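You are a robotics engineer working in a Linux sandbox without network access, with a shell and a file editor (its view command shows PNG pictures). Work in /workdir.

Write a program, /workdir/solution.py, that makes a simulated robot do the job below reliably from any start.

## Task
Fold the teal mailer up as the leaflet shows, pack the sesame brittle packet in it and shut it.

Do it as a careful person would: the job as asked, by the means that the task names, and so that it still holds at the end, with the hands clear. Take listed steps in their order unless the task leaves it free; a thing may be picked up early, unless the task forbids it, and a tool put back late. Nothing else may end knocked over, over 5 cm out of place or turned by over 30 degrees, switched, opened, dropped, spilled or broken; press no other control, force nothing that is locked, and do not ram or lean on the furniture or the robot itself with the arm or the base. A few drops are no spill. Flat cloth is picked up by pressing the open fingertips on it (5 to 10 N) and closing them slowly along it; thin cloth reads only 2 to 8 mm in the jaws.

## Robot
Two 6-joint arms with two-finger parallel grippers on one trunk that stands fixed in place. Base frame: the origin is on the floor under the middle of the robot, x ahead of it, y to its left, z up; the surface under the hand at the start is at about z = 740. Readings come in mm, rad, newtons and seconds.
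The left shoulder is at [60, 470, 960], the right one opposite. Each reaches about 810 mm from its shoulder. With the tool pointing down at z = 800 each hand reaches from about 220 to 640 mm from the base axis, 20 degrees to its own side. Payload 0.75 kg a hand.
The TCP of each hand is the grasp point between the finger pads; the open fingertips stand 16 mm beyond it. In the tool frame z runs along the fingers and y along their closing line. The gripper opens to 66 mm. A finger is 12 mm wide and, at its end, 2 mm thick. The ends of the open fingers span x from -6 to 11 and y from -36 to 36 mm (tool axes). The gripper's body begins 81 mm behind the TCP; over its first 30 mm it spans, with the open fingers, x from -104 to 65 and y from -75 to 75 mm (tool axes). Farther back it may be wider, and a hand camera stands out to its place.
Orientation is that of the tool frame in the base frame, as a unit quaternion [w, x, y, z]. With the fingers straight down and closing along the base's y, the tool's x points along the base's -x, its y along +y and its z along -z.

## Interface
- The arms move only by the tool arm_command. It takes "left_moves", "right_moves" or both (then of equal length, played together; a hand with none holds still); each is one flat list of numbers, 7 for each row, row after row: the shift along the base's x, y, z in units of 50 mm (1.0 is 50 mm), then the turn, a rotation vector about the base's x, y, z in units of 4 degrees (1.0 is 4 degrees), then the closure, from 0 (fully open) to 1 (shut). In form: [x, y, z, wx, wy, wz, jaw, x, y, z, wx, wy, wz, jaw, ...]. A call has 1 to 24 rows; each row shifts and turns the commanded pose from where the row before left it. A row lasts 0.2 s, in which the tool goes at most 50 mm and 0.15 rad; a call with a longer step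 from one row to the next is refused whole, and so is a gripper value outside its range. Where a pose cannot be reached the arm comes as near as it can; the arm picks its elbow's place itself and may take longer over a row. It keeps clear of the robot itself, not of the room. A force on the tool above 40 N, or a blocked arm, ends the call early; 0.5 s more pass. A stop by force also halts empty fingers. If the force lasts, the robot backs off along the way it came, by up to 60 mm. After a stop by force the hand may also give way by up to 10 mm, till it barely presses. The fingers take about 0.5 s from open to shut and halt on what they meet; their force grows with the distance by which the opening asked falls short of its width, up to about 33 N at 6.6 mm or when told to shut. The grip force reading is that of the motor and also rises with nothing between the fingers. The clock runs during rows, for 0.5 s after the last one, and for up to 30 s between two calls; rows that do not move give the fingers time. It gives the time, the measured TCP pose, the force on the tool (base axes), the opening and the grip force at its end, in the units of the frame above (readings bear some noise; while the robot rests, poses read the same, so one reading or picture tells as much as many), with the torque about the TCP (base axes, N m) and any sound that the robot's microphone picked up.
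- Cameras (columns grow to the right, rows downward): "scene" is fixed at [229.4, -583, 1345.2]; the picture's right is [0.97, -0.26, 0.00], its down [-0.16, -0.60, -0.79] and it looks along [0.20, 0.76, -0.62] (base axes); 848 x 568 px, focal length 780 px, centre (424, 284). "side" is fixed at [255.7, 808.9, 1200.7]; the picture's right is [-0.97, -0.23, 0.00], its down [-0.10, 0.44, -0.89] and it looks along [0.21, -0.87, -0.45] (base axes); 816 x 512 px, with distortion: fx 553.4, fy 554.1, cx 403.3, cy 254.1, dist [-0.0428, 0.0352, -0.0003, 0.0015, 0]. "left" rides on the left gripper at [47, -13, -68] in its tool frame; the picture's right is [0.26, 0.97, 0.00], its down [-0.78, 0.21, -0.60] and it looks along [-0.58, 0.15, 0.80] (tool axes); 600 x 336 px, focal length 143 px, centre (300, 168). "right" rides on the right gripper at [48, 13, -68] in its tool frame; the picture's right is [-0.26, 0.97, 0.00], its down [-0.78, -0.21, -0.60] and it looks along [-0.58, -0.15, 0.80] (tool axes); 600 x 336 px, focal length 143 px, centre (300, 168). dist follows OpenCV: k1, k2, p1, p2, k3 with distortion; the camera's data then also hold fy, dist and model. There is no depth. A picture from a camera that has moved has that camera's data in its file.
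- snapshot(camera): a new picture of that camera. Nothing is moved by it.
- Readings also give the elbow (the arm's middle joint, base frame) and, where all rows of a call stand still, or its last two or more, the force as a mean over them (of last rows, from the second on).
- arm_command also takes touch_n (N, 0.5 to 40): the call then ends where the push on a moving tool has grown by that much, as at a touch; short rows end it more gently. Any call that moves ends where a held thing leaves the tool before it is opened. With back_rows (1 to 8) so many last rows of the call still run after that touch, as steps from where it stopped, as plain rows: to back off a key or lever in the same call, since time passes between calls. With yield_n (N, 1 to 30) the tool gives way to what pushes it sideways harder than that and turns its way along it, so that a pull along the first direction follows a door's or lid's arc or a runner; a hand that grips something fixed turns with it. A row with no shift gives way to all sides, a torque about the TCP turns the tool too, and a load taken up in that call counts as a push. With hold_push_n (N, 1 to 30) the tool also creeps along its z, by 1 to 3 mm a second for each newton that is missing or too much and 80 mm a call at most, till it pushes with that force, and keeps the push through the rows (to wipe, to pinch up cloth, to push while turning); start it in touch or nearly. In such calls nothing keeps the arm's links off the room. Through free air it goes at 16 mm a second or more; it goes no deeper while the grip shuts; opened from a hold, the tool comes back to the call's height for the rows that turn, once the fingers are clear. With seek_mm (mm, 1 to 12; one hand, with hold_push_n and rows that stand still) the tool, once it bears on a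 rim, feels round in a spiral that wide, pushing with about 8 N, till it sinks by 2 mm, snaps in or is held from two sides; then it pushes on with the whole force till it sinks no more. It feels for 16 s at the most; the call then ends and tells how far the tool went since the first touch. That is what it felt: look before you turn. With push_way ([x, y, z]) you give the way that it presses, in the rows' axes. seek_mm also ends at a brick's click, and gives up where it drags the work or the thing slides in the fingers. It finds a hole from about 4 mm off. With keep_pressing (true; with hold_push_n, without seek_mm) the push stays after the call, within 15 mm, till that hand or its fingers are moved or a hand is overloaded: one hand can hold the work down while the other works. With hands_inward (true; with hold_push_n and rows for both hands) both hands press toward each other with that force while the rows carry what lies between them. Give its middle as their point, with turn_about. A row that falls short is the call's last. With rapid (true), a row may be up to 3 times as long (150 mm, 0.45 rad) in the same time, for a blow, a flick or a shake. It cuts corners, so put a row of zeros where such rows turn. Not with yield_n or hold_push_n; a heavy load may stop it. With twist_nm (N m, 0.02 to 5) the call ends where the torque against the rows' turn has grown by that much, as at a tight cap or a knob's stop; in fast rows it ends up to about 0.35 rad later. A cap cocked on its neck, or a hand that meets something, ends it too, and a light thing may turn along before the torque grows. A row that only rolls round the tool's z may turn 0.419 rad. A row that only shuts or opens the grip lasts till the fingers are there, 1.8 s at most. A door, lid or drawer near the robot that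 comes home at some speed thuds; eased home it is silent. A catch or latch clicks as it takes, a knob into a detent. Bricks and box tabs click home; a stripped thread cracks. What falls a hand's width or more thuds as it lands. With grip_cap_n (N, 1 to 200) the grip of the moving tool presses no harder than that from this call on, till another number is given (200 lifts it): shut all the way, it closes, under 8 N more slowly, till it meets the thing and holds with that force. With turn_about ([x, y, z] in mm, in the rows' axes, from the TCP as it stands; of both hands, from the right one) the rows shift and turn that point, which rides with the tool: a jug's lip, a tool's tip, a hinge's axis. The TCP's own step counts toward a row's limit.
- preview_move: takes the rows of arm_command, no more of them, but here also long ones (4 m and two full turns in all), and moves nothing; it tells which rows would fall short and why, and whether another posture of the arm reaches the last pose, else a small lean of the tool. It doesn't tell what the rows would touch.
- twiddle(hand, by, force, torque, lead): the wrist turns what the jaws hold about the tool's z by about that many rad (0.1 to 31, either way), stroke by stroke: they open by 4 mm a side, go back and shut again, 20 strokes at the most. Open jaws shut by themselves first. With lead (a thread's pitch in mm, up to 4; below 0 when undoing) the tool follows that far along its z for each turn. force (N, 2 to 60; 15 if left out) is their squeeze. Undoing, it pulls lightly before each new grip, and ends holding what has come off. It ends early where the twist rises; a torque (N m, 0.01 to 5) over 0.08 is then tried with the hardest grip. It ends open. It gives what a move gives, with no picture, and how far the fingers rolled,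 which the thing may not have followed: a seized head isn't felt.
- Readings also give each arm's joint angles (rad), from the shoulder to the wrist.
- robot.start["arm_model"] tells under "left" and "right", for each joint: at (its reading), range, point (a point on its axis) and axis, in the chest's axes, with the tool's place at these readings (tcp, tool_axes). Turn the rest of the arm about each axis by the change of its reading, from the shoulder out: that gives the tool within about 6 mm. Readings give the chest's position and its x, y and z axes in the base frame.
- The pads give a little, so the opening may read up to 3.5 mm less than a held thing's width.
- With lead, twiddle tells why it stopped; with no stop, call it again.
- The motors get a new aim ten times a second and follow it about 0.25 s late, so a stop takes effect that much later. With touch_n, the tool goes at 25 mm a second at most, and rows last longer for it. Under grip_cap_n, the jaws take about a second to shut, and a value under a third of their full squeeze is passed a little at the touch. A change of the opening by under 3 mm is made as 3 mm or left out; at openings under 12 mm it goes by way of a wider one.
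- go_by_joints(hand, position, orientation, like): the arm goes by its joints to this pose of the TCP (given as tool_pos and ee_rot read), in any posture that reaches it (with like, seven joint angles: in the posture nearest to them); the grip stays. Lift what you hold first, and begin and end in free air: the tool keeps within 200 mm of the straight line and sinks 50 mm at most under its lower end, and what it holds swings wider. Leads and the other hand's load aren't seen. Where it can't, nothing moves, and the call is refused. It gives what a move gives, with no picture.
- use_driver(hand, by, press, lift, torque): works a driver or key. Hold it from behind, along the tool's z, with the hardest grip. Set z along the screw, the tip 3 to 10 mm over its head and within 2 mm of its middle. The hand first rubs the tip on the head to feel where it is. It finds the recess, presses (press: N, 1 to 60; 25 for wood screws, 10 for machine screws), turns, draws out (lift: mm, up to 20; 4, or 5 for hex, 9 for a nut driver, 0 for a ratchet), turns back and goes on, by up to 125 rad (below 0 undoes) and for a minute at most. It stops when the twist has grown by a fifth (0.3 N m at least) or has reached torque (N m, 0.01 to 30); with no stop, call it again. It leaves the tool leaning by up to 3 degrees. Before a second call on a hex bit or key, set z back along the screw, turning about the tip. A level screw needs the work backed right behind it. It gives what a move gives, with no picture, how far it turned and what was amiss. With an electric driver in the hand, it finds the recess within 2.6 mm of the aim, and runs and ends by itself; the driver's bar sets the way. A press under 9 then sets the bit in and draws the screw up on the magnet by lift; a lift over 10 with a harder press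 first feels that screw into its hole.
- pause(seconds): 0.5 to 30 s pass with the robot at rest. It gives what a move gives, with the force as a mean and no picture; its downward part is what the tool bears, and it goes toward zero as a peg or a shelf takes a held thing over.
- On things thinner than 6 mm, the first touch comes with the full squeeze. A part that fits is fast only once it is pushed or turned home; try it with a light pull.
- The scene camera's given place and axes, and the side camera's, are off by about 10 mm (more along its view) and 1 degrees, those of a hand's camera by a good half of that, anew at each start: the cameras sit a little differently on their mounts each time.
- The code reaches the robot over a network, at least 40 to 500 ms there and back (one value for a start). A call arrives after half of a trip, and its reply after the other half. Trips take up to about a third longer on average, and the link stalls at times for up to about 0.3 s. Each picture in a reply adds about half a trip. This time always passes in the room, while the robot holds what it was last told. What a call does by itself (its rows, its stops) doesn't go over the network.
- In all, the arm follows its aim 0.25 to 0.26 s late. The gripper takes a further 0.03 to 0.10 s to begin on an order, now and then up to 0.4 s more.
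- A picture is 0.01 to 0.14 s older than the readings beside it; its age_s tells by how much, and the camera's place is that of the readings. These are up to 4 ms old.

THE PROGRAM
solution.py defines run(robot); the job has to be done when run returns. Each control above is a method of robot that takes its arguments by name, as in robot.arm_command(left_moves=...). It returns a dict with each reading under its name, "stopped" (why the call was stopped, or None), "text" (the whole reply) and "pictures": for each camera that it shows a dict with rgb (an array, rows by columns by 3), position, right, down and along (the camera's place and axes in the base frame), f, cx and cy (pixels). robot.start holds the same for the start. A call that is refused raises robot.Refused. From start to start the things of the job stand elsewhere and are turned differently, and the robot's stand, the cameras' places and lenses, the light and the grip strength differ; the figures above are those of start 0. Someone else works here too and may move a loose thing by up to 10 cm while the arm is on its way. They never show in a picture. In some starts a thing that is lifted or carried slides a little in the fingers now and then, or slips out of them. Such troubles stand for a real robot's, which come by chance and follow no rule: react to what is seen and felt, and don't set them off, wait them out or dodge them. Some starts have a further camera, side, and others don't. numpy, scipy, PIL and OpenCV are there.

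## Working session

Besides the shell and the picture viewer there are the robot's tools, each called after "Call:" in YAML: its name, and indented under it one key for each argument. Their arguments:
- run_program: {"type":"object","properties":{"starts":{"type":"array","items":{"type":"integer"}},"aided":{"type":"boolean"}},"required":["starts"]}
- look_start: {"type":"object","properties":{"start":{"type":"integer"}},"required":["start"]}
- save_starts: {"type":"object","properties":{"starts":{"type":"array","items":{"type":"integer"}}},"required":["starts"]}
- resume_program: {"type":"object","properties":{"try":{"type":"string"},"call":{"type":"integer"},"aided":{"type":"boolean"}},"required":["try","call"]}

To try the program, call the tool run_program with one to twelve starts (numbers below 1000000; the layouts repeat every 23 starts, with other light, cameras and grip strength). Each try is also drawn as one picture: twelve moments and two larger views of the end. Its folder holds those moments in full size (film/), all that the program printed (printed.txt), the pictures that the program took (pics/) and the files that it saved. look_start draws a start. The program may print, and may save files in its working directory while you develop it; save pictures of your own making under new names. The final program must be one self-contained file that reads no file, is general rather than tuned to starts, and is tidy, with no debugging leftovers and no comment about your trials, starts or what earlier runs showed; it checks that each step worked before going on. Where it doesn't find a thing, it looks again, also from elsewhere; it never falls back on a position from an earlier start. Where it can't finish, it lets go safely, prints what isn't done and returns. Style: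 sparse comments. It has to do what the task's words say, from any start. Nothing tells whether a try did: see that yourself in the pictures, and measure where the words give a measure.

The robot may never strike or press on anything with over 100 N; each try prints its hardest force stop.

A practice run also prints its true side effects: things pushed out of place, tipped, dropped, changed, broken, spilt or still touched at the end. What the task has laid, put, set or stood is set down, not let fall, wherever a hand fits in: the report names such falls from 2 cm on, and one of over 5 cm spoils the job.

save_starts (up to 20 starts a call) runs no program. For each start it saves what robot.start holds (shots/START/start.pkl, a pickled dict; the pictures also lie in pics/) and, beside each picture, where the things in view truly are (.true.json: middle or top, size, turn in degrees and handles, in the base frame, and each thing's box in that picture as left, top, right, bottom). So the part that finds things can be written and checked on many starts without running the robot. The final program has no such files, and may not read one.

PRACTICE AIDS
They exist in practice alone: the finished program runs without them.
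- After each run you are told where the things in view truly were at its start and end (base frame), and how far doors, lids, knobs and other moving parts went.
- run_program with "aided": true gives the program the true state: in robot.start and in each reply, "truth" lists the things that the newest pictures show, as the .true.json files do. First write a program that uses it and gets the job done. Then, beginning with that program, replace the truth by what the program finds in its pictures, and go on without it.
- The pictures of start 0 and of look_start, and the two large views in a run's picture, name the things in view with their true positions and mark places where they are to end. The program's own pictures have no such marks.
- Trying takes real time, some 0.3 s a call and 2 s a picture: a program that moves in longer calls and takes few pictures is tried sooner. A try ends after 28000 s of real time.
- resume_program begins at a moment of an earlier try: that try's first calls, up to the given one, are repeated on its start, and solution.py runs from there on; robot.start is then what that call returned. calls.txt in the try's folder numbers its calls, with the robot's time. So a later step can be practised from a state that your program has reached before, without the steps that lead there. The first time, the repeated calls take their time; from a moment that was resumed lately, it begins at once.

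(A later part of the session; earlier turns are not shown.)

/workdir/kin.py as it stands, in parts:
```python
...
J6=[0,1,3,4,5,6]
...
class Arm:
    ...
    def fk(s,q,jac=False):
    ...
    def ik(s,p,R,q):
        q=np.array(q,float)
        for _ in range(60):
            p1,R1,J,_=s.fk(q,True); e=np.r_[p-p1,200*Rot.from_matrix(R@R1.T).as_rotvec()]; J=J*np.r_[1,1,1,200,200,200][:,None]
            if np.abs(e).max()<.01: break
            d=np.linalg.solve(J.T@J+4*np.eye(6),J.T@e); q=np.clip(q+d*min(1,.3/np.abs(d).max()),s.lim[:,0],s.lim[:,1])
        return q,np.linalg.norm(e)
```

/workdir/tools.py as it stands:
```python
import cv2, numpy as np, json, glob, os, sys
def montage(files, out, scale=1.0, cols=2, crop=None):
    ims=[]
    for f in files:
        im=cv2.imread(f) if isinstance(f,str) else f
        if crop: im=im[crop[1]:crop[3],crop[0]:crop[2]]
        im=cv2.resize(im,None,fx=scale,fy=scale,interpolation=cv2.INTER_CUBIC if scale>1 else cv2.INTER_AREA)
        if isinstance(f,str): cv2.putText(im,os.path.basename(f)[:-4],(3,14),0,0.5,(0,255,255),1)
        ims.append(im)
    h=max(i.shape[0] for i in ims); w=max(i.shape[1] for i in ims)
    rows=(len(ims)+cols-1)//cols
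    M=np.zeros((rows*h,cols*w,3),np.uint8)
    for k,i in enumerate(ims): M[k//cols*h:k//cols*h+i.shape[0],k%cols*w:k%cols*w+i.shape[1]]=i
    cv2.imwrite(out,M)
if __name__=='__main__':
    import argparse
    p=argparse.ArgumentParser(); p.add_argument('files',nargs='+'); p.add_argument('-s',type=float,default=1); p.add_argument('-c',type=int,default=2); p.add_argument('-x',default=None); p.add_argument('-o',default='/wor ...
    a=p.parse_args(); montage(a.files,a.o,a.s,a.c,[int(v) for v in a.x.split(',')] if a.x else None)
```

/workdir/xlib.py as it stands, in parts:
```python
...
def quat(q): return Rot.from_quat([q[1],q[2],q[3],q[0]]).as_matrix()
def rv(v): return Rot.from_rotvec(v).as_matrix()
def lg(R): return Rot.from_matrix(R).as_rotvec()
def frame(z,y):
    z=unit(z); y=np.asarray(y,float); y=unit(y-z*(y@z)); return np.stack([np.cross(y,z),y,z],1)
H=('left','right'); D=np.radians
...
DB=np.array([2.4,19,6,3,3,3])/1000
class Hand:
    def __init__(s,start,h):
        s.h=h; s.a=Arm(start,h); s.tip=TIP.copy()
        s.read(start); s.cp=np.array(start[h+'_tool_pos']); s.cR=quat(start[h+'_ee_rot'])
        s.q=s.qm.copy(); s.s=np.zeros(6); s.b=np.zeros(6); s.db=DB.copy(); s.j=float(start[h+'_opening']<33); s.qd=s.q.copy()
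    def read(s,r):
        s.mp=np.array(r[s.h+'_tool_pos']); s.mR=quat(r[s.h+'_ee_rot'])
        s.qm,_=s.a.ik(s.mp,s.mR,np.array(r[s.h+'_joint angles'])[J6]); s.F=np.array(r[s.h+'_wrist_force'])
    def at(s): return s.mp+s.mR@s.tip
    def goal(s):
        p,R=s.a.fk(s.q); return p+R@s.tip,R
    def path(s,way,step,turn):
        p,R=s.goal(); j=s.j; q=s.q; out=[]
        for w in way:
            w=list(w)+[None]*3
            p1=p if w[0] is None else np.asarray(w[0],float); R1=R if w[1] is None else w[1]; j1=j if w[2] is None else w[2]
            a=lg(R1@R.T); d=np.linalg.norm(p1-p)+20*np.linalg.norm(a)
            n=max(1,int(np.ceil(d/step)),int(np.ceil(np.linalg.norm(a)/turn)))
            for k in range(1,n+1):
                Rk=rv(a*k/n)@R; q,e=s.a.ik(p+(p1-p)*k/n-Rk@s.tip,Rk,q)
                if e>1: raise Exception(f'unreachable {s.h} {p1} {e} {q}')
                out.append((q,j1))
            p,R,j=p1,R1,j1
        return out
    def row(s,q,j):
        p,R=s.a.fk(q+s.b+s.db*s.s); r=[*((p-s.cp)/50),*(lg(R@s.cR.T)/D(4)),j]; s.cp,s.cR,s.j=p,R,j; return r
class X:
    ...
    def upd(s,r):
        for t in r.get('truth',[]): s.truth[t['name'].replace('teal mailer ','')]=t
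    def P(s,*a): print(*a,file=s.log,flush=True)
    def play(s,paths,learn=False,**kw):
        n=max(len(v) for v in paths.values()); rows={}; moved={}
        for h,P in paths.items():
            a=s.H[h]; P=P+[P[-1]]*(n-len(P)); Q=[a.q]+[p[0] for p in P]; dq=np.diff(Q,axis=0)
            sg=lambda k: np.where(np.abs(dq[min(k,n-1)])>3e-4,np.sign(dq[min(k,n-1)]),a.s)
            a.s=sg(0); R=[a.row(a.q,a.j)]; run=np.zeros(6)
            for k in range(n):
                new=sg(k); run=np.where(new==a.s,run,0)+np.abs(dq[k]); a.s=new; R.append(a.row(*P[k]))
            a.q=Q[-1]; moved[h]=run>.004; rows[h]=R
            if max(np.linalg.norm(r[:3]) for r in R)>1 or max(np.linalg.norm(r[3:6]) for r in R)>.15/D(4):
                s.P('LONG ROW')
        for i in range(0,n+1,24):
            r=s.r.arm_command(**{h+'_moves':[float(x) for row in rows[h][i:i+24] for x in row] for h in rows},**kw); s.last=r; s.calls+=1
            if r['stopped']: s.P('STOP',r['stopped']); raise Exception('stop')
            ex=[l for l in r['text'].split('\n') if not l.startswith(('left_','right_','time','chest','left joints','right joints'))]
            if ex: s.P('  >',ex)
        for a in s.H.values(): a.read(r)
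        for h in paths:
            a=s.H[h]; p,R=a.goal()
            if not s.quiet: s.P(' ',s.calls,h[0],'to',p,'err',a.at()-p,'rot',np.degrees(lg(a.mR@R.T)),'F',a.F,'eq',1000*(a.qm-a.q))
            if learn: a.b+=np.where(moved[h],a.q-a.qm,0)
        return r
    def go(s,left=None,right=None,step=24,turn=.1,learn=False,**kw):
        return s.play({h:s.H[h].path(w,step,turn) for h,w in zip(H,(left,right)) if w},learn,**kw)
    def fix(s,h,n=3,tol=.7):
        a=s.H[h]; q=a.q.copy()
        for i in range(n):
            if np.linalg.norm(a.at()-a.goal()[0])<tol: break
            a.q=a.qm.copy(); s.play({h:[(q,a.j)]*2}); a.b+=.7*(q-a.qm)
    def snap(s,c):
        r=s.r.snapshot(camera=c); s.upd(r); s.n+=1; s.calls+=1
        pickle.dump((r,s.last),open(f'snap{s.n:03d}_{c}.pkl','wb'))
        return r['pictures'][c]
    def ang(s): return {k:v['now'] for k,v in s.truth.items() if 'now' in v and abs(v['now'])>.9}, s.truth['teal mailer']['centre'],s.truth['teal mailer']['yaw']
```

```bash
cd /workdir; R=$(ls -d runs/* | tail -1); cat $R/log.txt; ls $R/pics/*.png | wc -l
```

```text
  1 l to [409.5 136.6 890. ] err [-2.9  0.7 -3.4] rot [ 0.1  2.2 -0.2] F [-6.9  3.2  1.7] eq [ -7.2  16.2 -14.3  14.6  36.6  -2.4]
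  1 r to [ 394.9 -155.1  890. ] err [-2.5 -1.8 -3.4] rot [0.1 1.7 0.3] F [-8.9 -3.7  1. ] eq [-7.8 12.3 -2.8  0.9 24.2  4.4]
  2 l to [418.3  11.9 760. ] err [ 0.9 -1.3  2.2] rot [-0.5 -0.4 -0.4] F [-5.6  7.3  2.2] eq [ -0.8  -3.3   1.5  10.   -5.3 -17.4]
  2 r to [ 393.8 -140.1  760. ] err [-3.2 -2.4  0.1] rot [-0.5  0.5  0.6] F [-6.1 -4.3  5.7] eq [ -2.1  -4.5   3.4 -25.    7.7  17.2]
  3 l to [418.3  11.9 760. ] err [-0.  -1.2 -0.2] rot [-0.2 -0.2 -0.4] F [-8.1  8.9  3.6] eq [ 1.1  1.7 -1.5  4.  -2.9 -9.6]
  4 l to [418.3  11.9 760. ] err [ 0.3  0.2 -0.6] rot [ 0.1  0.1 -0. ] F [10.1 -9.8 -4.4] eq [-1.   2.2 -2.7 -0.   3.  -0.4]
  5 r to [ 393.8 -140.1  760. ] err [1.  0.5 0.2] rot [ 0.3 -0.4 -0. ] F [-4.6 -3.3  4.1] eq [ -0.3   0.6   1.1  12.3  -1.7 -15. ]
  6 r to [ 393.8 -140.1  760. ] err [-0.2  0.9  0.3] rot [-0.1  0.  -0.3] F [ 0.4 -0.6 -6.1] eq [ 3.5 -1.7  1.3  3.5 -4.9  4.4]
  7 r to [ 393.8 -140.1  760. ] err [ 0.4 -0.8 -0.6] rot [-0.1 -0.2 -0. ] F [-5.6 -2.7  4.1] eq [-0.8  0.2  1.  -0.2 -3.2 -2.7]
  8 l to [418.3  11.9 732. ] err [ 3.6 -3.2 11.8] rot [-1.  -0.6  0.5] F [-9.9 10.  12.7] eq [ -1.6 -20.    0.4   5.5  -1.1   3. ]
  8 r to [ 393.8 -140.1  734. ] err [-0.4 -0.2  7.9] rot [0.7 0.1 0.2] F [-19.2 -16.1  25. ] eq [ -5.1 -18.2   6.8  -7.3  15.4   8.3]
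  12 r to [ 392.3 -119.2  740.9] err [1.5 1.6 6.4] rot [ 0.3 -0.7  0.2] F [-4.6 -3.1 -1.4] eq [  1.6 -15.2   1.4  -3.9  -0.3   1.9]
({}, [423.0, -16.0, 741.0], 4.0)
  15 r to [ 392.1 -115.2  751.9] err [-0.3 -0.4 -1.5] rot [-0.3  0.1  0.2] F [-0.8 -1.7 -6. ] eq [  0.7   3.1  -3.2 -10.1  -1.1   7.7]
({}, [423.0, -17.0, 741.0], 4.0)
  18 r to [391.  -99.6 768.1] err [-0.5 -0.1 -2.3] rot [-0.   0.2 -0.1] F [-0.1 -1.5 -6.2] eq [ 0.   5.8 -0.4  4.9  0.4 -3.9]
45 ({}, [423.0, -17.0, 741.0], 4.0)
  20 r to [ 391.6 -108.6  749.3] err [-0.1 -0.5 -1.2] rot [-0.   0.3 -0.2] F [-0.2  1.   3.1] eq [-1.2  3.3 -0.2  2.3  0.9  1.3]
back ({}, [423.0, -17.0, 741.0], 4.0)
  22 r to [389.1 -72.3 781.9] err [-0.5  0.2 -1. ] rot [0.1 0.2 0.1] F [-6.7 -5.5  3.8] eq [-0.6  3.9 -2.2  0.7  4.3 -0.8]
90 ({}, [423.0, -17.0, 741.0], 4.0)
  24 r to [ 391.6 -108.6  749.3] err [ 0.1 -0.4 -0.5] rot [-0.1  0.2 -0.3] F [1.1 0.5 3.1] eq [-0.1  0.2  0.7  0.  -1.9  6. ]
back ({}, [423.0, -17.0, 741.0], 4.0)
  26 r to [387.6 -52.  778. ] err [-0.3 -0.  -1. ] rot [ 0.1  0.  -0.2] F [-7.3 -7.   3.9] eq [ 0.6  1.3  3.8 11.4 -3.3 -8.7]
120 ({}, [423.0, -17.0, 741.0], 4.0)
  28 r to [ 391.6 -108.6  749.3] err [ 1.  -0.5 -0.7] rot [-0.3  0.1 -0. ] F [-1.4  0.5  2.8] eq [ -1.2   2.1  -4.9 -10.7  -0.5  10.6]
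back ({}, [424.0, -17.0, 741.0], 4.0)
  30 r to [386.5 -36.2 764.5] err [-0.3 -0.5 -0.9] rot [ 0.3  0.2 -0.3] F [-7.2 -6.9  5.1] eq [ -1.4   1.4   6.2  20.1  -0.7 -15.6]
150 ({}, [424.0, -18.0, 741.0], 4.0)
  32 r to [ 391.6 -108.6  749.3] err [0.7 0.7 0.6] rot [ 0.1 -0.1 -0.3] F [1.7 2.  3. ] eq [ 1.2 -1.2  1.1  8.2 -3.5 -3.6]
back ({}, [424.0, -18.0, 741.0], 4.0)
back ({}, [424.0, -18.0, 741.0], 4.0)
20
```

```bash
cd /workdir; R=$(ls -d runs/* | tail -1); ls $R/pics/*.png | xargs -n1 basename | tr '\n' ' '; python3 tools.py $(ls $R/pics/*right.png | tail -3) $(ls $R/pics/*scene.png | sed -n 2p) -s 1.2 -c 2
```

```text
000_left.png 000_right.png 000_scene.png 000_side.png 011_scene.png 012_right.png 013_left.png 015_scene.png 016_right.png 018_scene.png 019_right.png 021_scene.png 023_scene.png 025_scene.png 027_scene.png 029_scene.png 031_scene.png 033_scene.png 035_scene.png 038_scene.png 
```

View /workdir/tmp/m.png

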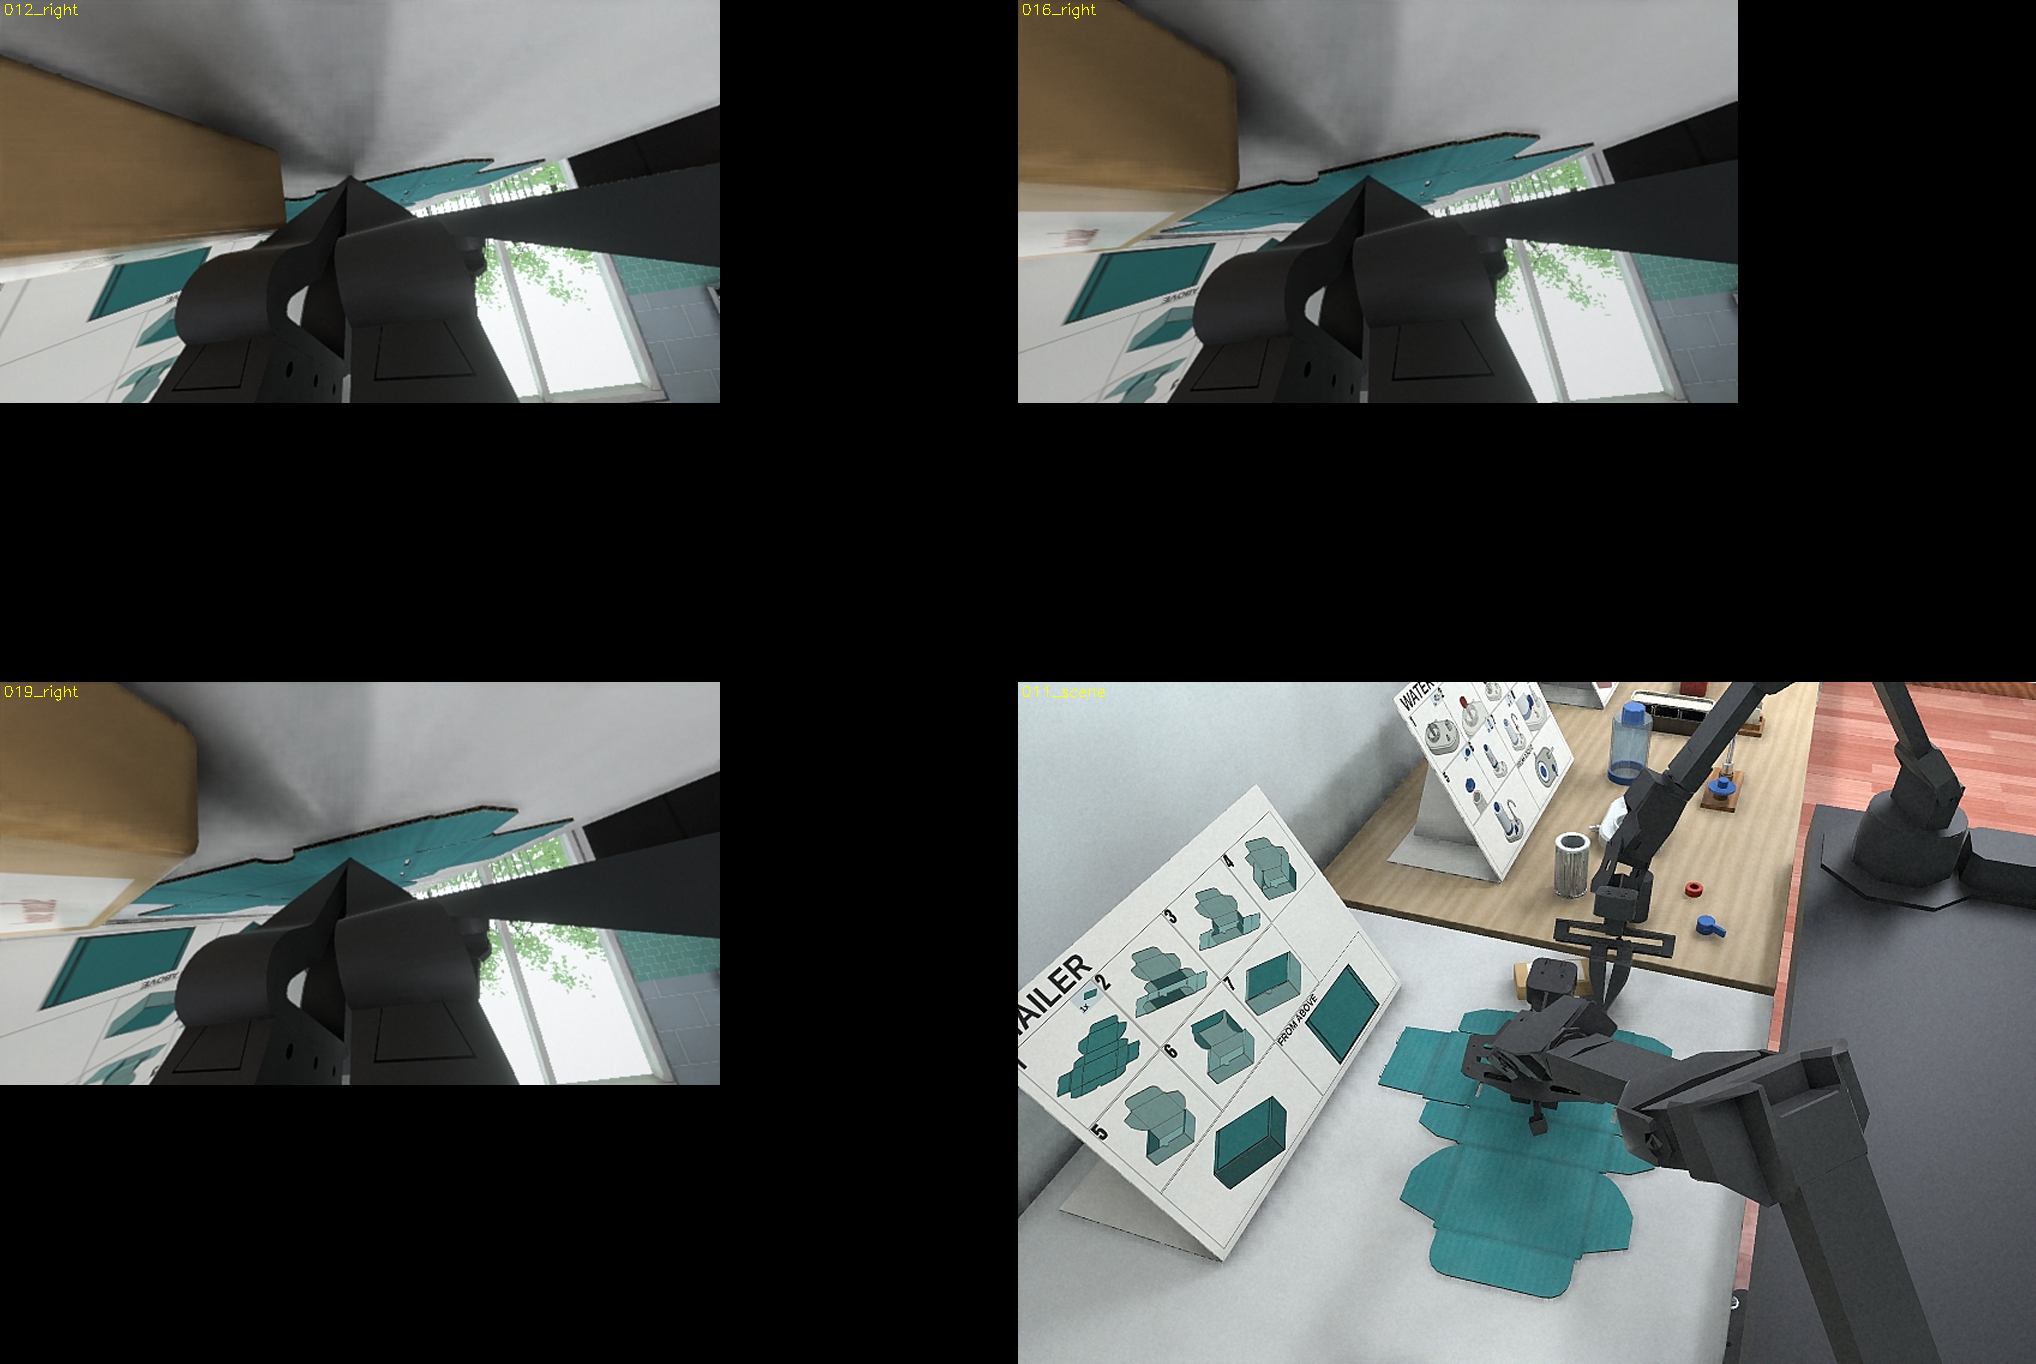

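```bash
cd /workdir; python3 - <<'EOF'
s=open('xlib.py').read()
s=s.replace("s.qd=s.q.copy()","s.push=np.zeros(3)")
s=s.replace("p,R=s.a.fk(q+s.b+s.db*s.s); r=","p,R=s.a.fk(q+s.b+s.db*s.s); p=p+s.push; r=")
s=s.replace("    def snap(s,c):","""    def touch(s,h,depth=4):
        a=s.H[h]
        for i in range(8):
            s.go(**{h:[(a.goal()[0]-[0,0,depth],)]},step=2)
            if a.at()[2]-a.goal()[0][2]>3: break
        a.q=a.qm.copy(); s.P('touch',h,a.at()); return a.at()
    def snap(s,c):""")
open('xlib.py','w').write(s)
EOF
cat > solution.py <<'EOF'
import sys; sys.path.insert(0,'/workdir')
from xlib import *
def run(robot):
    x=X(robot); m=x.truth['teal mailer']; M=rv([0,0,D(m['yaw'])]); c=np.array([*m['centre'][:2],740.])
    W=lambda *p: c+M@np.array(p,float)
    RL=M@frame([0,-.5,-1],[1,0,0]); RR=M@frame([0,1,-1],[-1,0,0])
    x.go(left=[(W(0,150,150),RL,1)],right=[(W(-35,-140,150),RR,1)],learn=True)
    x.go(left=[(W(0,25,10),)],right=[(W(-35,-125,10),)],learn=True)
    x.fix('left',1);x.fix('right',1)
    x.touch('left'); z0=x.touch('right')[2]-740
    x.R.push=np.array([0,0,-2.])
    for v in (-115,-108,-104,-100):
        x.go(right=[(W(-35,v,z0),)],step=2); x.snap('right'); x.P(x.ang())
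    x.R.push*=0
    x.go(right=[(W(-35,-100,z0+4),),(W(-35,-94,z0+10),)],step=2)
    x.snap('scene');x.snap('right'); x.P(x.ang())
    if not x.ang()[0]: return
    x.quiet=True
    for a in (45,90,120,150):
        pts=[(W(-35,-54-40*np.cos(D(t))-3*np.sin(D(t)),z0+40*np.sin(D(t))-3*np.cos(D(t))),) for t in range(15,a+1,15)]
        x.go(right=pts,step=8); x.snap('scene'); x.P(a,x.ang())
        x.go(right=pts[::-1],step=8); x.snap('scene'); x.P('back',x.ang())
    robot.pause(seconds=20); x.snap('scene'); x.P('back',x.ang())
EOF
```

```text
(no output)
```

Call:
run_program:
  starts: [19]
  aided: true

```text
start 19: the program ran to its end; ended at 26 s after 20 calls; force stops 0; side effects: gift mailer is still touched; picture: runs/007_start19/film.png
truly, at the start (base frame, mm): teal mailer middle [420.0, -13.0, 741.0], turned 4.0 degrees; sesame brittle packet middle [466.0, -183.0, 753.0], turned -156.0 degrees; teal mailer inside top [420.0, -9.0, 743.0], turned 4.0 degrees; pleated sleeve middle [505.0, -400.0, 782.0], turned 90.0 degrees; carbon cartridge middle [395.0, -365.0, 776.0], turned 90.0 degrees; teal mailer left lid wing middle [315.0, 141.0, 741.0], turned to 0.0 degrees (shut 90.0, open 0.0); teal mailer left back ear middle [309.0, 59.0, 741.0], turned to 0.0 degrees (shut 90.0, open 0.0); teal mailer lid middle [409.0, 146.0, 741.0], turned to -0.0 degrees (shut 90.0, open 0.0); teal mailer back wall middle [414.0, 67.0, 741.0], turned to -0.0 degrees (shut 90.0, open 0.0); teal mailer tuck flap middle [404.0, 221.0, 741.0], turned to -0.0 degrees (shut 90.0, open 0.0); teal mailer left outer wall middle [308.0, -21.0, 741.0], turned to -0.0 degrees (shut 90.0, open 0.0); teal mailer left wall top middle [278.0, -23.0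, 741.0], turned to 0.0 degrees (shut 90.0, open 0.0); teal mailer left inner wall middle [249.0, -25.0, 741.0], turned to 0.0 degrees (shut 90.0, open 0.0); teal mailer right lid wing middle [502.0, 154.0, 741.0], turned to 0.0 degrees (shut 90.0, open 0.0); teal mailer right back ear middle [520.0, 73.0, 741.0], turned to 0.0 degrees (shut 90.0, open 0.0); filter lever middle [286.0, -360.0, 749.0], turned -120.0 degrees
truly, at the end (base frame, mm): teal mailer middle [420.0, -10.0, 741.0], turned 2.0 degrees; sesame brittle packet middle [466.0, -183.0, 753.0], turned -156.0 degrees; teal mailer inside top [420.0, -6.0, 743.0], turned 2.0 degrees; teal mailer front wall middle [423.0, -90.0, 742.0], turned to 0.0 degrees (shut 90.0, open 0.0); teal mailer back wall middle [417.0, 71.0, 741.0], turned to 0.0 degrees (shut 90.0, open 0.0); teal mailer left front ear middle [317.0, -94.0, 742.0], turned to 0.0 degrees (shut 90.0, open 0.0); teal mailer right outer wall middle [532.0, -5.0, 742.0], turned to 0.0 degrees (shut 90.0, open 0.0); teal mailer right back ear middle [522.0, 74.0, 742.0], turned to 0.0 degrees (shut 90.0, open 0.0); teal mailer left outer wall middle [308.0, -15.0, 742.0], turned to 0.0 degrees (shut 90.0, open 0.0); teal mailer left back ear middle [311.0, 65.0, 742.0], turned to 0.0 degrees (shut 90.0, open 0.0); teal mailer lid middle [413.0, 149.0, 742.0], turned to 0.0 degrees (shut 90.0, open 0.0); teal mailer right wall top middle [562.0, -4.0, 742.0], turned to -0.0 degrees (shut 90.0, open 0.0); teal mailer right front ear middle [529.0, -85.0, 742.0], turned to 0.0 degrees (shut 90.0, open 0.0); teal mailer left wall top middle [278.0, -16.0, 742.0], turned to -0.0 degrees (shut 90.0, open 0.0); teal mailer right lid wing middle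 [507.0, 154.0, 742.0], turned to -0.0 degrees (shut 90.0, open 0.0); teal mailer left lid wing middle [320.0, 146.0, 742.0], turned to 0.0 degrees (shut 90.0, open 0.0)
truly, parts that move: teal mailer left lid wing turns from 90 (shut) to 0 (open) degrees: 0 at the start, 0 to 0 on the way, 0 at the end; teal mailer left back ear turns from 90 (shut) to 0 (open) degrees: 0 at the start, 0 to 0 on the way, 0 at the end; teal mailer lid turns from 90 (shut) to 0 (open) degrees: -0 at the start, -0 to -0 on the way, 0 at the end; teal mailer back wall turns from 90 (shut) to 0 (open) degrees: -0 at the start, -0 to -0 on the way, 0 at the end; teal mailer tuck flap turns from 90 (shut) to 0 (open) degrees: -0 at the start, -0 to -0 on the way, -0 at the end; teal mailer left outer wall turns from 90 (shut) to 0 (open) degrees: -0 at the start, -0 to -0 on the way, 0 at the end; teal mailer left wall top turns from 90 (shut) to 0 (open) degrees: 0 at the start, 0 to 0 on the way, -0 at the end; teal mailer left inner wall turns from 90 (shut) to 0 (open) degrees: 0 at the start, 0 to 0 on the way, 0 at the end
```

```bash
cd /workdir; R=$(ls -d runs/* | tail -1); tail -n +5 $R/log.txt | cut -c1-140; python3 tools.py $(ls $R/pics/*right.png | tail -5) -s 1.5 -c 3 -x 150,50,450,220
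```

```text
  3 l to [418.3  11.9 750. ] err [ 0.3 -1.3 -0.6] rot [-0.1 -0.3 -0.3] F [-8.   8.6  4. ] eq [ 1.6  3.1 -3.3  0.7 -3.2 -6.9]
  4 r to [ 393.8 -140.1  750. ] err [-0.  -0.3 -0.8] rot [ 0.  -0.1  0.2] F [-6.2 -5.1  4.1] eq [-0.9  2.5 -1.  -0.4  1.2 -4.3]
  5 l to [418.3  11.9 746. ] err [ 1.6 -1.6  2.8] rot [-0.1 -0.4  0. ] F [-4.6  3.8  2.2] eq [ 1.3 -2.2 -6.2 -7.6  0.6  6.7]
  6 l to [418.3  11.9 742. ] err [ 1.6 -1.3  3.1] rot [-0.1 -0.4  0.1] F [-3.5  3.7  3.5] eq [ 1.1 -3.5 -4.8 -8.3  0.5  8.4]
touch left [419.9  10.6 745.1]
  7 r to [ 393.8 -140.1  746. ] err [0.6 0.6 1.2] rot [ 0.1 -0.3  0. ] F [-4.5 -3.7  4.9] eq [ 0.6 -2.5  0.1  2.9 -0.8 -3.7]
  8 r to [ 393.8 -140.1  742. ] err [0.3 0.7 0.6] rot [ 0. -0.  0.] F [-4.7 -4.5  4.9] eq [ 1.  -0.6 -2.3 -2.8  0.3  4.2]
  9 r to [ 393.8 -140.1  738. ] err [0.7 1.  4.1] rot [ 0.1 -0.3  0.2] F [-11.2 -10.8  14.9] eq [  1.3 -10.1   0.5  -5.9   0.9   5.5]
touch right [ 394.4 -139.2  742.1]
  10 r to [ 393.1 -130.2  742.1] err [ 3.8 -6.6  0. ] rot [ 0.1 -0.1 -0.9] F [ -9.3 -17.7  18.3] eq [-17.1  -3.3   9.4   8.5  -0.  -12.1]
({}, [420.0, -13.0, 741.0], 4.0)
  12 r to [ 392.6 -123.2  742.1] err [ 6.3 -6.   0.1] rot [ 0.  -0.4 -1.2] F [ -7.7 -14.9  14.6] eq [-16.3  -2.4   5.3  11.9  -6.4 -12.2]
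({}, [420.0, -13.0, 741.0], 4.0)
  14 r to [ 392.3 -119.2  742.1] err [ 6.3 -5.7  0.1] rot [ 0.  -0.4 -1.1] F [ -8.2 -14.6  14.6] eq [-15.7  -2.    4.1  10.2  -5.9 -12.7]
({}, [420.0, -13.0, 741.0], 4.0)
  16 r to [ 392.1 -115.2  742.1] err [ 6.4 -5.8 -0. ] rot [-0.1 -0.5 -1.2] F [ -5.9 -11.8  10.2] eq [-14.9  -2.8   5.3  10.9  -9.  -12. ]
({}, [420.0, -11.0, 742.0], 4.0)
  18 r to [ 391.6 -109.2  752.1] err [-0.2  0.3 -1.1] rot [-0.2  0.1 -0.2] F [-0.9 -2.  -6.3] eq [ 2.3  1.7 -0.2  1.2 -4.8  3.8]
({}, [420.0, -10.0, 741.0], 2.0)
```

View /workdir/tmp/m.png

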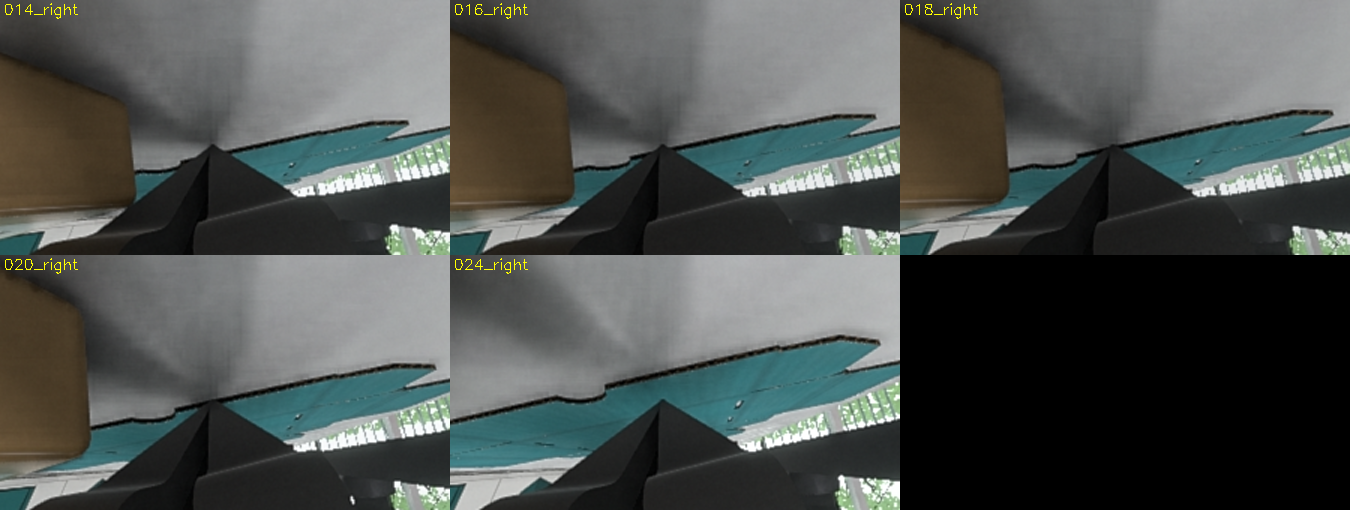

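```bash
cd /workdir; sed -i 's/if a.at()\[2\]-a.goal()\[0\]\[2\]>3: break/if a.at()[2]-a.goal()[0][2]>5: break/' xlib.py
cat > solution.py <<'EOF'
import sys; sys.path.insert(0,'/workdir')
from xlib import *
def run(robot):
    x=X(robot); m=x.truth['teal mailer']; M=rv([0,0,D(m['yaw'])]); c=np.array([*m['centre'][:2],740.])
    W=lambda *p: c+M@np.array(p,float)
    RL=M@frame([0,-.7,-1],[1,0,0]); RR=M@frame([0,.6,-1],[0,1,0])
    x.R.tip=np.array([5.5,-33,16])
    x.go(left=[(W(0,150,150),RL,1)],right=[(W(-35,-140,150),RR,0)],learn=True)
    x.go(left=[(W(-20,35,10),)],right=[(W(-35,-120,10),)],learn=True)
    x.fix('left',1);x.fix('right',1)
    x.touch('left'); x.L.push=np.array([0,0,-8.]); x.go(left=[(None,)])
    z0=x.touch('right')[2]-740
    x.R.push=np.array([0,0,0.5])
    for v in (-110,-104,-100):
        x.go(right=[(W(-35,v,z0),)],step=2); x.snap('right'); x.P(x.ang())
    x.R.push*=0
    for v,z in ((-100,4),(-98,10),(-90,20)):
        x.go(right=[(W(-35,v,z0+z),)],step=2); x.snap('right'); x.P(x.ang())
    x.snap('scene')
EOF
```

```text
(no output)
```

Call:
run_program:
  starts: [19]
  aided: true

```text
start 19: the program ran to its end; ended at 31 s after 25 calls; force stops 0; side effects: gift mailer is still touched; picture: runs/008_start19/film.png
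truly, at the start (base frame, mm): teal mailer middle [420.0, -13.0, 741.0], turned 4.0 degrees; sesame brittle packet middle [466.0, -183.0, 753.0], turned -156.0 degrees; teal mailer inside top [420.0, -9.0, 743.0], turned 4.0 degrees; pleated sleeve middle [505.0, -400.0, 782.0], turned 90.0 degrees; carbon cartridge middle [395.0, -365.0, 776.0], turned 90.0 degrees; teal mailer left lid wing middle [315.0, 141.0, 741.0], turned to 0.0 degrees (shut 90.0, open 0.0); teal mailer left back ear middle [309.0, 59.0, 741.0], turned to 0.0 degrees (shut 90.0, open 0.0); teal mailer lid middle [409.0, 146.0, 741.0], turned to -0.0 degrees (shut 90.0, open 0.0); teal mailer back wall middle [414.0, 67.0, 741.0], turned to -0.0 degrees (shut 90.0, open 0.0); teal mailer tuck flap middle [404.0, 221.0, 741.0], turned to -0.0 degrees (shut 90.0, open 0.0); teal mailer left outer wall middle [308.0, -21.0, 741.0], turned to -0.0 degrees (shut 90.0, open 0.0); teal mailer left wall top middle [278.0, -23.0, 741.0], turned to 0.0 degrees (shut 90.0, open 0.0); teal mailer left inner wall middle [249.0, -25.0, 741.0], turned to 0.0 degrees (shut 90.0, open 0.0); teal mailer right lid wing middle [502.0, 154.0, 741.0], turned to 0.0 degrees (shut 90.0, open 0.0); teal mailer right back ear middle [520.0, 73.0, 741.0], turned to 0.0 degrees (shut 90.0, open 0.0); filter lever middle [286.0, -360.0, 749.0], turned -120.0 degrees
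truly, at the end (base frame, mm): teal mailer middle [427.0, -14.0, 741.0], turned 4.0 degrees; sesame brittle packet middle [466.0, -183.0, 753.0], turned -156.0 degrees; teal mailer inside top [426.0, -10.0, 743.0], turned 4.0 degrees; teal mailer back wall middle [421.0, 66.0, 742.0], turned to 0.2 degrees (shut 90.0, open 0.0); teal mailer front wall middle [432.0, -94.0, 742.0], turned to 0.4 degrees (shut 90.0, open 0.0); teal mailer left front ear middle [327.0, -101.0, 742.0], turned to 0.0 degrees (shut 90.0, open 0.0); teal mailer left back ear middle [315.0, 57.0, 742.0], turned to 0.0 degrees (shut 90.0, open 0.0); teal mailer left outer wall middle [314.0, -22.0, 742.0], turned to 0.2 degrees (shut 90.0, open 0.0); teal mailer lid middle [415.0, 145.0, 742.0], turned to -0.1 degrees (shut 90.0, open 0.0); teal mailer left wall top middle [285.0, -24.0, 742.0], turned to -0.0 degrees (shut 90.0, open 0.0); teal mailer right back ear middle [527.0, 72.0, 742.0], turned to 0.1 degrees (shut 90.0, open 0.0); teal mailer right outer wall middle [539.0, -6.0, 742.0], turned to 0.0 degrees (shut 90.0, open 0.0); teal mailer left lid wing middle [322.0, 139.0, 742.0], turned to -0.0 degrees (shut 90.0, open 0.0); teal mailer right front ear middle [538.0, -86.0, 742.0], turned to 0.0 degrees (shut 90.0, open 0.0); teal mailer left inner wall middle [255.0, -26.0, 742.0], turned to -0.0 degrees (shut 90.0, open 0.0); teal mailer right wall top middle [569.0, -4.0, 742.0], turned to -0.0 degrees (shut 90.0, open 0.0)
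truly, parts that move: teal mailer left lid wing turns from 90 (shut) to 0 (open) degrees: 0 at the start, 0 to 0 on the way, -0 at the end; teal mailer left back ear turns from 90 (shut) to 0 (open) degrees: 0 at the start, 0 to 0 on the way, 0 at the end; teal mailer lid turns from 90 (shut) to 0 (open) degrees: -0 at the start, -0.1 to -0 on the way, -0.1 at the end; teal mailer back wall turns from 90 (shut) to 0 (open) degrees: -0 at the start, -0 to 0.2 on the way, 0.2 at the end; teal mailer tuck flap turns from 90 (shut) to 0 (open) degrees: -0 at the start, -0 to -0 on the way, -0 at the end; teal mailer left outer wall turns from 90 (shut) to 0 (open) degrees: -0 at the start, -0 to 0.2 on the way, 0.2 at the end; teal mailer left wall top turns from 90 (shut) to 0 (open) degrees: 0 at the start, 0 to 0 on the way, -0 at the end; teal mailer left inner wall turns from 90 (shut) to 0 (open) degrees: 0 at the start, 0 to 0 on the way, -0 at the end
```

```bash
cd /workdir; R=$(ls -d runs/* | tail -1); tail -n +7 $R/log.txt | cut -c1-140; python3 tools.py $(ls $R/pics/*right.png | tail -6) -s 0.8 -c 3
```

```text
  5 l to [397.6  20.5 746. ] err [-0.6 -1.2  1.4] rot [ 0.3  0.2 -0.2] F [-6.2  6.   3.6] eq [  2.4  -0.5  -8.2 -22.1   8.7  24.3]
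  6 l to [397.6  20.5 742. ] err [-1.  -1.5  2. ] rot [ 0.2  0.4 -0.2] F [-5.6  6.1  5.5] eq [  2.4  -1.2  -8.9 -22.5  12.1  26.2]
  7 l to [397.6  20.5 738. ] err [ 0.1 -2.9  6.1] rot [-0.3  0.2 -0.1] F [-5.6  6.   6.6] eq [  1.7  -8.1  -8.2 -14.4  12.3  21.4]
touch left [397.7  17.7 744.1]
  8 l to [397.7  17.7 744.1] err [ 2.4 -4.  -0.2] rot [-0.8 -0.2  0.2] F [-7.8  8.6 10.3] eq [  0.5   9.4 -11.9  24.1  -4.1 -19.5]
  9 r to [ 393.5 -135.2  746. ] err [-0.3  1.   0.6] rot [ 0.  -0.2  0. ] F [-4.7 -3.4  5. ] eq [ 2.7 -1.7  0.7  0.5 -3.1  0.9]
  10 r to [ 393.5 -135.2  742. ] err [-0.2  1.3  0.6] rot [ 0.  -0.1 -0.1] F [-5.4 -3.7  4.6] eq [ 3.3 -1.3 -0.   0.4 -3.6  3.6]
  11 r to [ 393.4 -135.2  738. ] err [-0.   1.8  3. ] rot [ 0.1 -0.1 -0.1] F [-6.6 -5.8  8. ] eq [ 3.1 -6.4 -0.6 -2.4  0.3  8.2]
  12 r to [ 393.4 -135.2  734. ] err [0.5 1.9 6.9] rot [ 0.4  0.1 -0.4] F [-12.1 -12.3  17.2] eq [  0.6 -14.4  -0.6  -3.9   7.6  17. ]
touch right [ 393.9 -133.3  740.9]
  13 r to [ 392.8 -125.2  740.9] err [ 0.7 -3.3  0.3] rot [-0.5  0.  -0.2] F [-10.9 -10.3   7.1] eq [ -3.9  -3.6   3.1 -15.2   0.6  13.4]
({}, [424.0, -19.0, 741.0], 5.0)
  15 r to [ 392.3 -119.2  740.9] err [ 3.1 -7.7 -0. ] rot [-0.7  0.  -0.6] F [-11.5 -15.7   9.6] eq [-12.9  -5.5   6.7 -21.1   0.4  15.2]
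({}, [425.0, -17.0, 741.0], 5.0)
  17 r to [ 392.1 -115.2  740.9] err [  4.6 -10.2   0.2] rot [-0.8 -0.1 -0.9] F [-10.9 -18.3  10.5] eq [-17.6  -8.5  11.1 -22.9  -2.9  14.7]
({}, [426.0, -16.0, 741.0], 5.0)
  19 r to [ 392.1 -115.2  744.9] err [  3.8 -10.   -3.8] rot [-1.  -0.1 -0.3] F [ 0.4 -6.1 -5.5] eq [-16.4   2.1   6.9 -20.8  -1.3   2.9]
({}, [426.0, -16.0, 741.0], 5.0)
  21 r to [ 391.9 -113.2  750.9] err [  3.6 -11.7  -8.4] rot [-1.2  0.2 -0.5] F [-0.6 -9.  -8.1] eq [-18.7  11.7   7.5 -16.8  -4.6   0.1]
({'front wall': 1.7}, [426.0, -16.0, 741.0], 4.0)
  23 r to [ 391.4 -105.2  760.9] err [-0.2 -1.6 -2.6] rot [-0.4 -0.1  0.2] F [-1.  -0.7 -7.2] eq [-0.4  3.8  1.6 -5.4 -2.3 -2. ]
({}, [427.0, -14.0, 741.0], 4.0)
```

View /workdir/tmp/m.png

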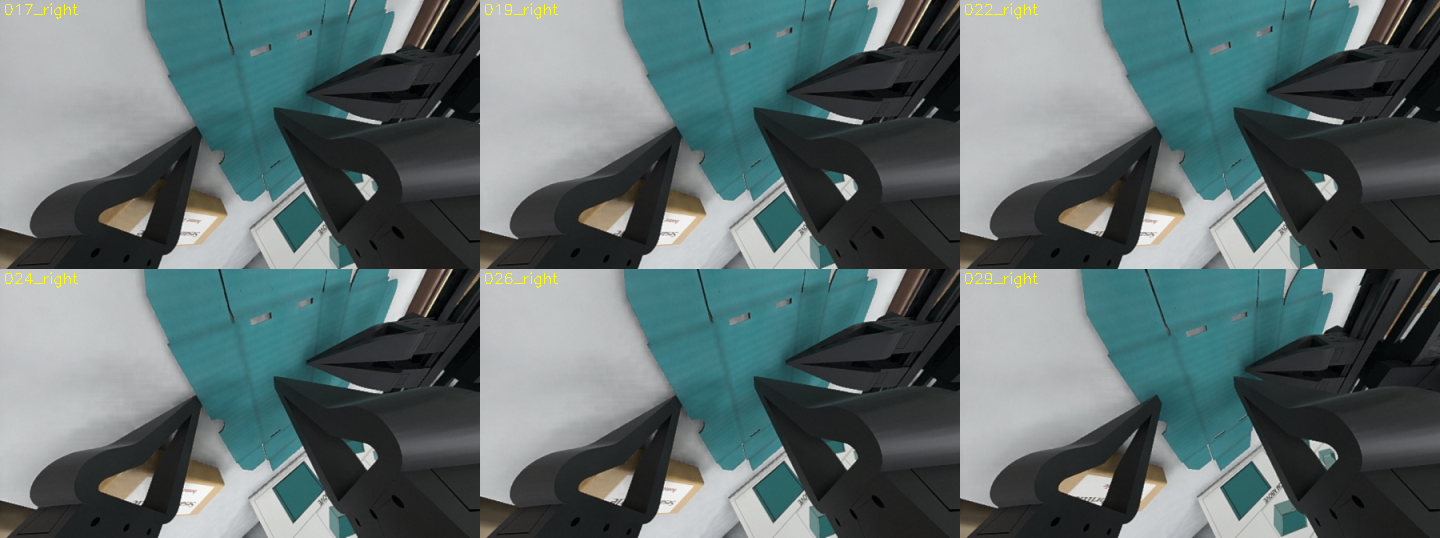

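```bash
cd /workdir; cat > tmp/fr.py <<'EOF'
import sys; sys.path.insert(0,'/workdir')
from xlib import *
st,data=pickle.load(open('runs/005_start19/data.pkl','rb'))
A={h:Arm(st,h) for h in H}; prev={}
np.set_printoptions(precision=2,suppress=True)
G=[]
for n,(h,p,R,r1,r2,pic) in enumerate(data):
    qm=np.array(r1[h+'_joint angles'])[J6]
    qc,_=A[h].ik(p,R,qm)
    d=qc-prev.get(h,qc); prev[h]=qc
    if np.abs(d).max()>.1 or not G or G[-1][0]!=h: G.append((h,[],[],[]));continue
    if np.abs(d).min()<.01 or qm[4]<.5: continue
    q2,_=A[h].ik(np.array(r2[h+'_tool_pos']),quat(r2[h+'_ee_rot']),qm)
    J=A[h].fk(q2,True)[2]
    tau=J[:3].T@np.array(r2[h+'_wrist_force'])/1000+J[3:].T@np.array(r2[h+'_torque'])
    G[-1][1].append(q2-qc);G[-1][2].append(tau);G[-1][3].append(np.sign(d))
for hh in H:
  E=np.vstack([np.array(g[1])-np.mean(g[1],0) for g in G if len(g[1])>2 and g[0]==hh]);T=np.vstack([np.array(g[2])-np.mean(g[2],0) for g in G if len(g[1])>2 and g[0]==hh]);S=np.vstack([np.array(g[3])-np.mean(g[3],0) for g in G if len(g[1])>2 and g[0]==hh])
  print('kp',(E*T).sum(0)/(E*E).sum(0),'corr',(E*T).sum(0)/np.sqrt((E*E).sum(0)*(T*T).sum(0)),'fric',(S*T).sum(0)/(S*S).sum(0), 'db',(S*E).sum(0)/(S*S).sum(0)*1000)
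import glob
prev=None
for f in sorted(glob.glob('runs/008_start19/snap*')):
    r,l=pickle.load(open(f,'rb'))
    for h in H:
        q2,_=A[h].ik(np.array(l[h+'_tool_pos']),quat(l[h+'_ee_rot']),np.array(l[h+'_joint angles'])[J6]);J=A[h].fk(q2,True)[2]
        print(h[0],J[:3].T@np.array(l[h+'_wrist_force'])/1000+J[3:].T@np.array(l[h+'_torque']),l[h+'_tool_pos'],end=' ')
    print()
EOF
python3 tmp/fr.py
```

```text
kp [ 34.1   32.79 349.86   2.82 152.36  -1.21] corr [ 0.15  0.51  0.84  0.09  0.44 -0.16] fric [-0.18 -0.62 -2.34 -0.1  -0.44 -0.  ] db [ -2.28 -19.25  -5.24  -4.1   -4.24  -4.03]
kp [ 90.68  33.58 318.32   8.54 -64.57   3.84] corr [ 0.49  0.35  0.86  0.18 -0.19  0.39] fric [-0.26 -0.66 -2.64 -0.07  0.18 -0.02] db [ -2.17 -19.83  -6.79  -2.05  -5.1   -2.68]
l [-0.15 -3.59 -0.16  0.03  0.68 -0.  ] [400.4, 18.1, 759.8] r [ 0.37 -0.52  4.14 -0.66  2.17  0.11] [397.8, -108.1, 771.8] 
l [-0.52 -4.03 -0.04  0.09  0.72  0.1 ] [401.2, 18.7, 759.7] r [-1.32 -0.89  5.09 -1.11  2.29  0.18] [399.9, -106.4, 771.4] 
l [-0.89 -4.27 -0.1   0.02  0.69  0.07] [402.4, 19.2, 759.8] r [-2.35 -1.02  5.39 -1.3   2.34  0.19] [401.2, -104.9, 771.6] 
l [-0.26 -4.35 -0.27  0.09  0.8   0.04] [402.6, 19.3, 759.9] r [-2.35  3.18  2.6  -1.03 -0.45 -0.04] [400.2, -104.5, 771.6] 
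l [-0.34 -4.47 -0.58  0.16  0.69  0.06] [402.7, 19.3, 759.9] r [-3.02  5.03  4.38 -1.46 -0.21  0.03] [400.1, -104.1, 772.9] 
l [-0.89 -2.84 -0.1  -0.01  0.48  0.03] [403.3, 19.8, 760.1] r [ 0.06  3.61  2.24 -0.58 -0.08 -0.07] [395.3, -86.5, 789.0] 
l [-0.89 -2.84 -0.1  -0.01  0.48  0.03] [403.3, 19.8, 760.1] r [ 0.06  3.61  2.24 -0.58 -0.08 -0.07] [395.3, -86.5, 789.0] 
```

```bash
cd /workdir; python3 - <<'EOF'
s=open('xlib.py').read()
s=s.replace("p,R=s.a.fk(q+s.b+s.db*s.s); p=p+s.push; r=","p,R,J,_=s.a.fk(q,True); Jt=J[:3]+np.cross(J[3:].T,R@s.tip).T; p,R=s.a.fk(q+s.b+s.db*s.s+Jt.T@s.push/1000/KP); r=")
s=s.replace("class Hand:","KP=np.array([200,200,200,70,100,30.])\nclass Hand:")
s=s.replace("s.last=r; s.calls+=1","s.last=r; s.calls+=1; s.upd(r)")
s=s.replace("""        for i in range(8):
            s.go(**{h:[(a.goal()[0]-[0,0,depth],)]},step=2)
            if a.at()[2]-a.goal()[0][2]>5: break
""","""        for i in range(8):
            z=a.at()[2]; s.go(**{h:[(a.goal()[0]-[0,0,depth],)]},step=2)
            if a.at()[2]-a.goal()[0][2]>2.5 and z-a.at()[2]<1.2: break
""")
s=s.replace("'eq',1000*(a.qm-a.q))","s.ang() if 'teal mailer' in s.truth else '')")
s=s.replace("'rot',np.degrees(lg(a.mR@R.T)),","")
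s=s.replace("s.truth['teal mailer']['centre'],","s.truth['teal mailer']['centre'][:2],")
open('xlib.py','w').write(s)
EOF
cat > solution.py <<'EOF'
import sys; sys.path.insert(0,'/workdir')
from xlib import *
def run(robot):
    x=X(robot)
    def W(*p):
        m=x.truth['teal mailer']; return np.array([*m['centre'][:2],740.])+rv([0,0,D(m['yaw'])])@np.array(p,float)
    M=rv([0,0,D(4)])
    RL=M@frame([0,-.7,-1],[1,0,0]); RR=M@frame([0,.6,-1],[0,1,0])
    x.R.tip=np.array([5.5,-33,16])
    x.go(left=[(W(0,150,150),RL,1)],right=[(W(-35,-140,150),RR,0)],learn=True)
    x.go(left=[(W(-20,35,10),)],right=[(W(-35,-120,10),)],learn=True)
    x.fix('left',1);x.fix('right',1); x.snap('right')
    x.touch('left',3); x.L.push=np.array([0,0,-12.]); x.go(left=[(None,)]*2)
    for tilt,inter in ((.6,5),(.6,2),(.1,4),(1.,4)):
        x.P('TRY',tilt,inter)
        x.go(right=[(W(-35,-118,15),),(W(-35,-116,4),M@frame([0,tilt,-1],[0,1,0]))],step=8)
        z0=x.touch('right',3)[2]-740
        x.R.push=np.array([0,0,1.5])
        p0=W(-35,-108+inter,z0); p1=W(-35,-54,z0); 
        x.go(right=[(p0,)],step=2)
        x.R.push*=0
        for t in (3,6,9,12,16,22,30):
            x.go(right=[(p1+rv(-M[:,0]*D(t))@(p0-p1),)],step=1.5)
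            if t>10 and not x.ang()[0]: break
        x.snap('right')
        if x.ang()[0]: break
EOF
```

```text
(no output)
```

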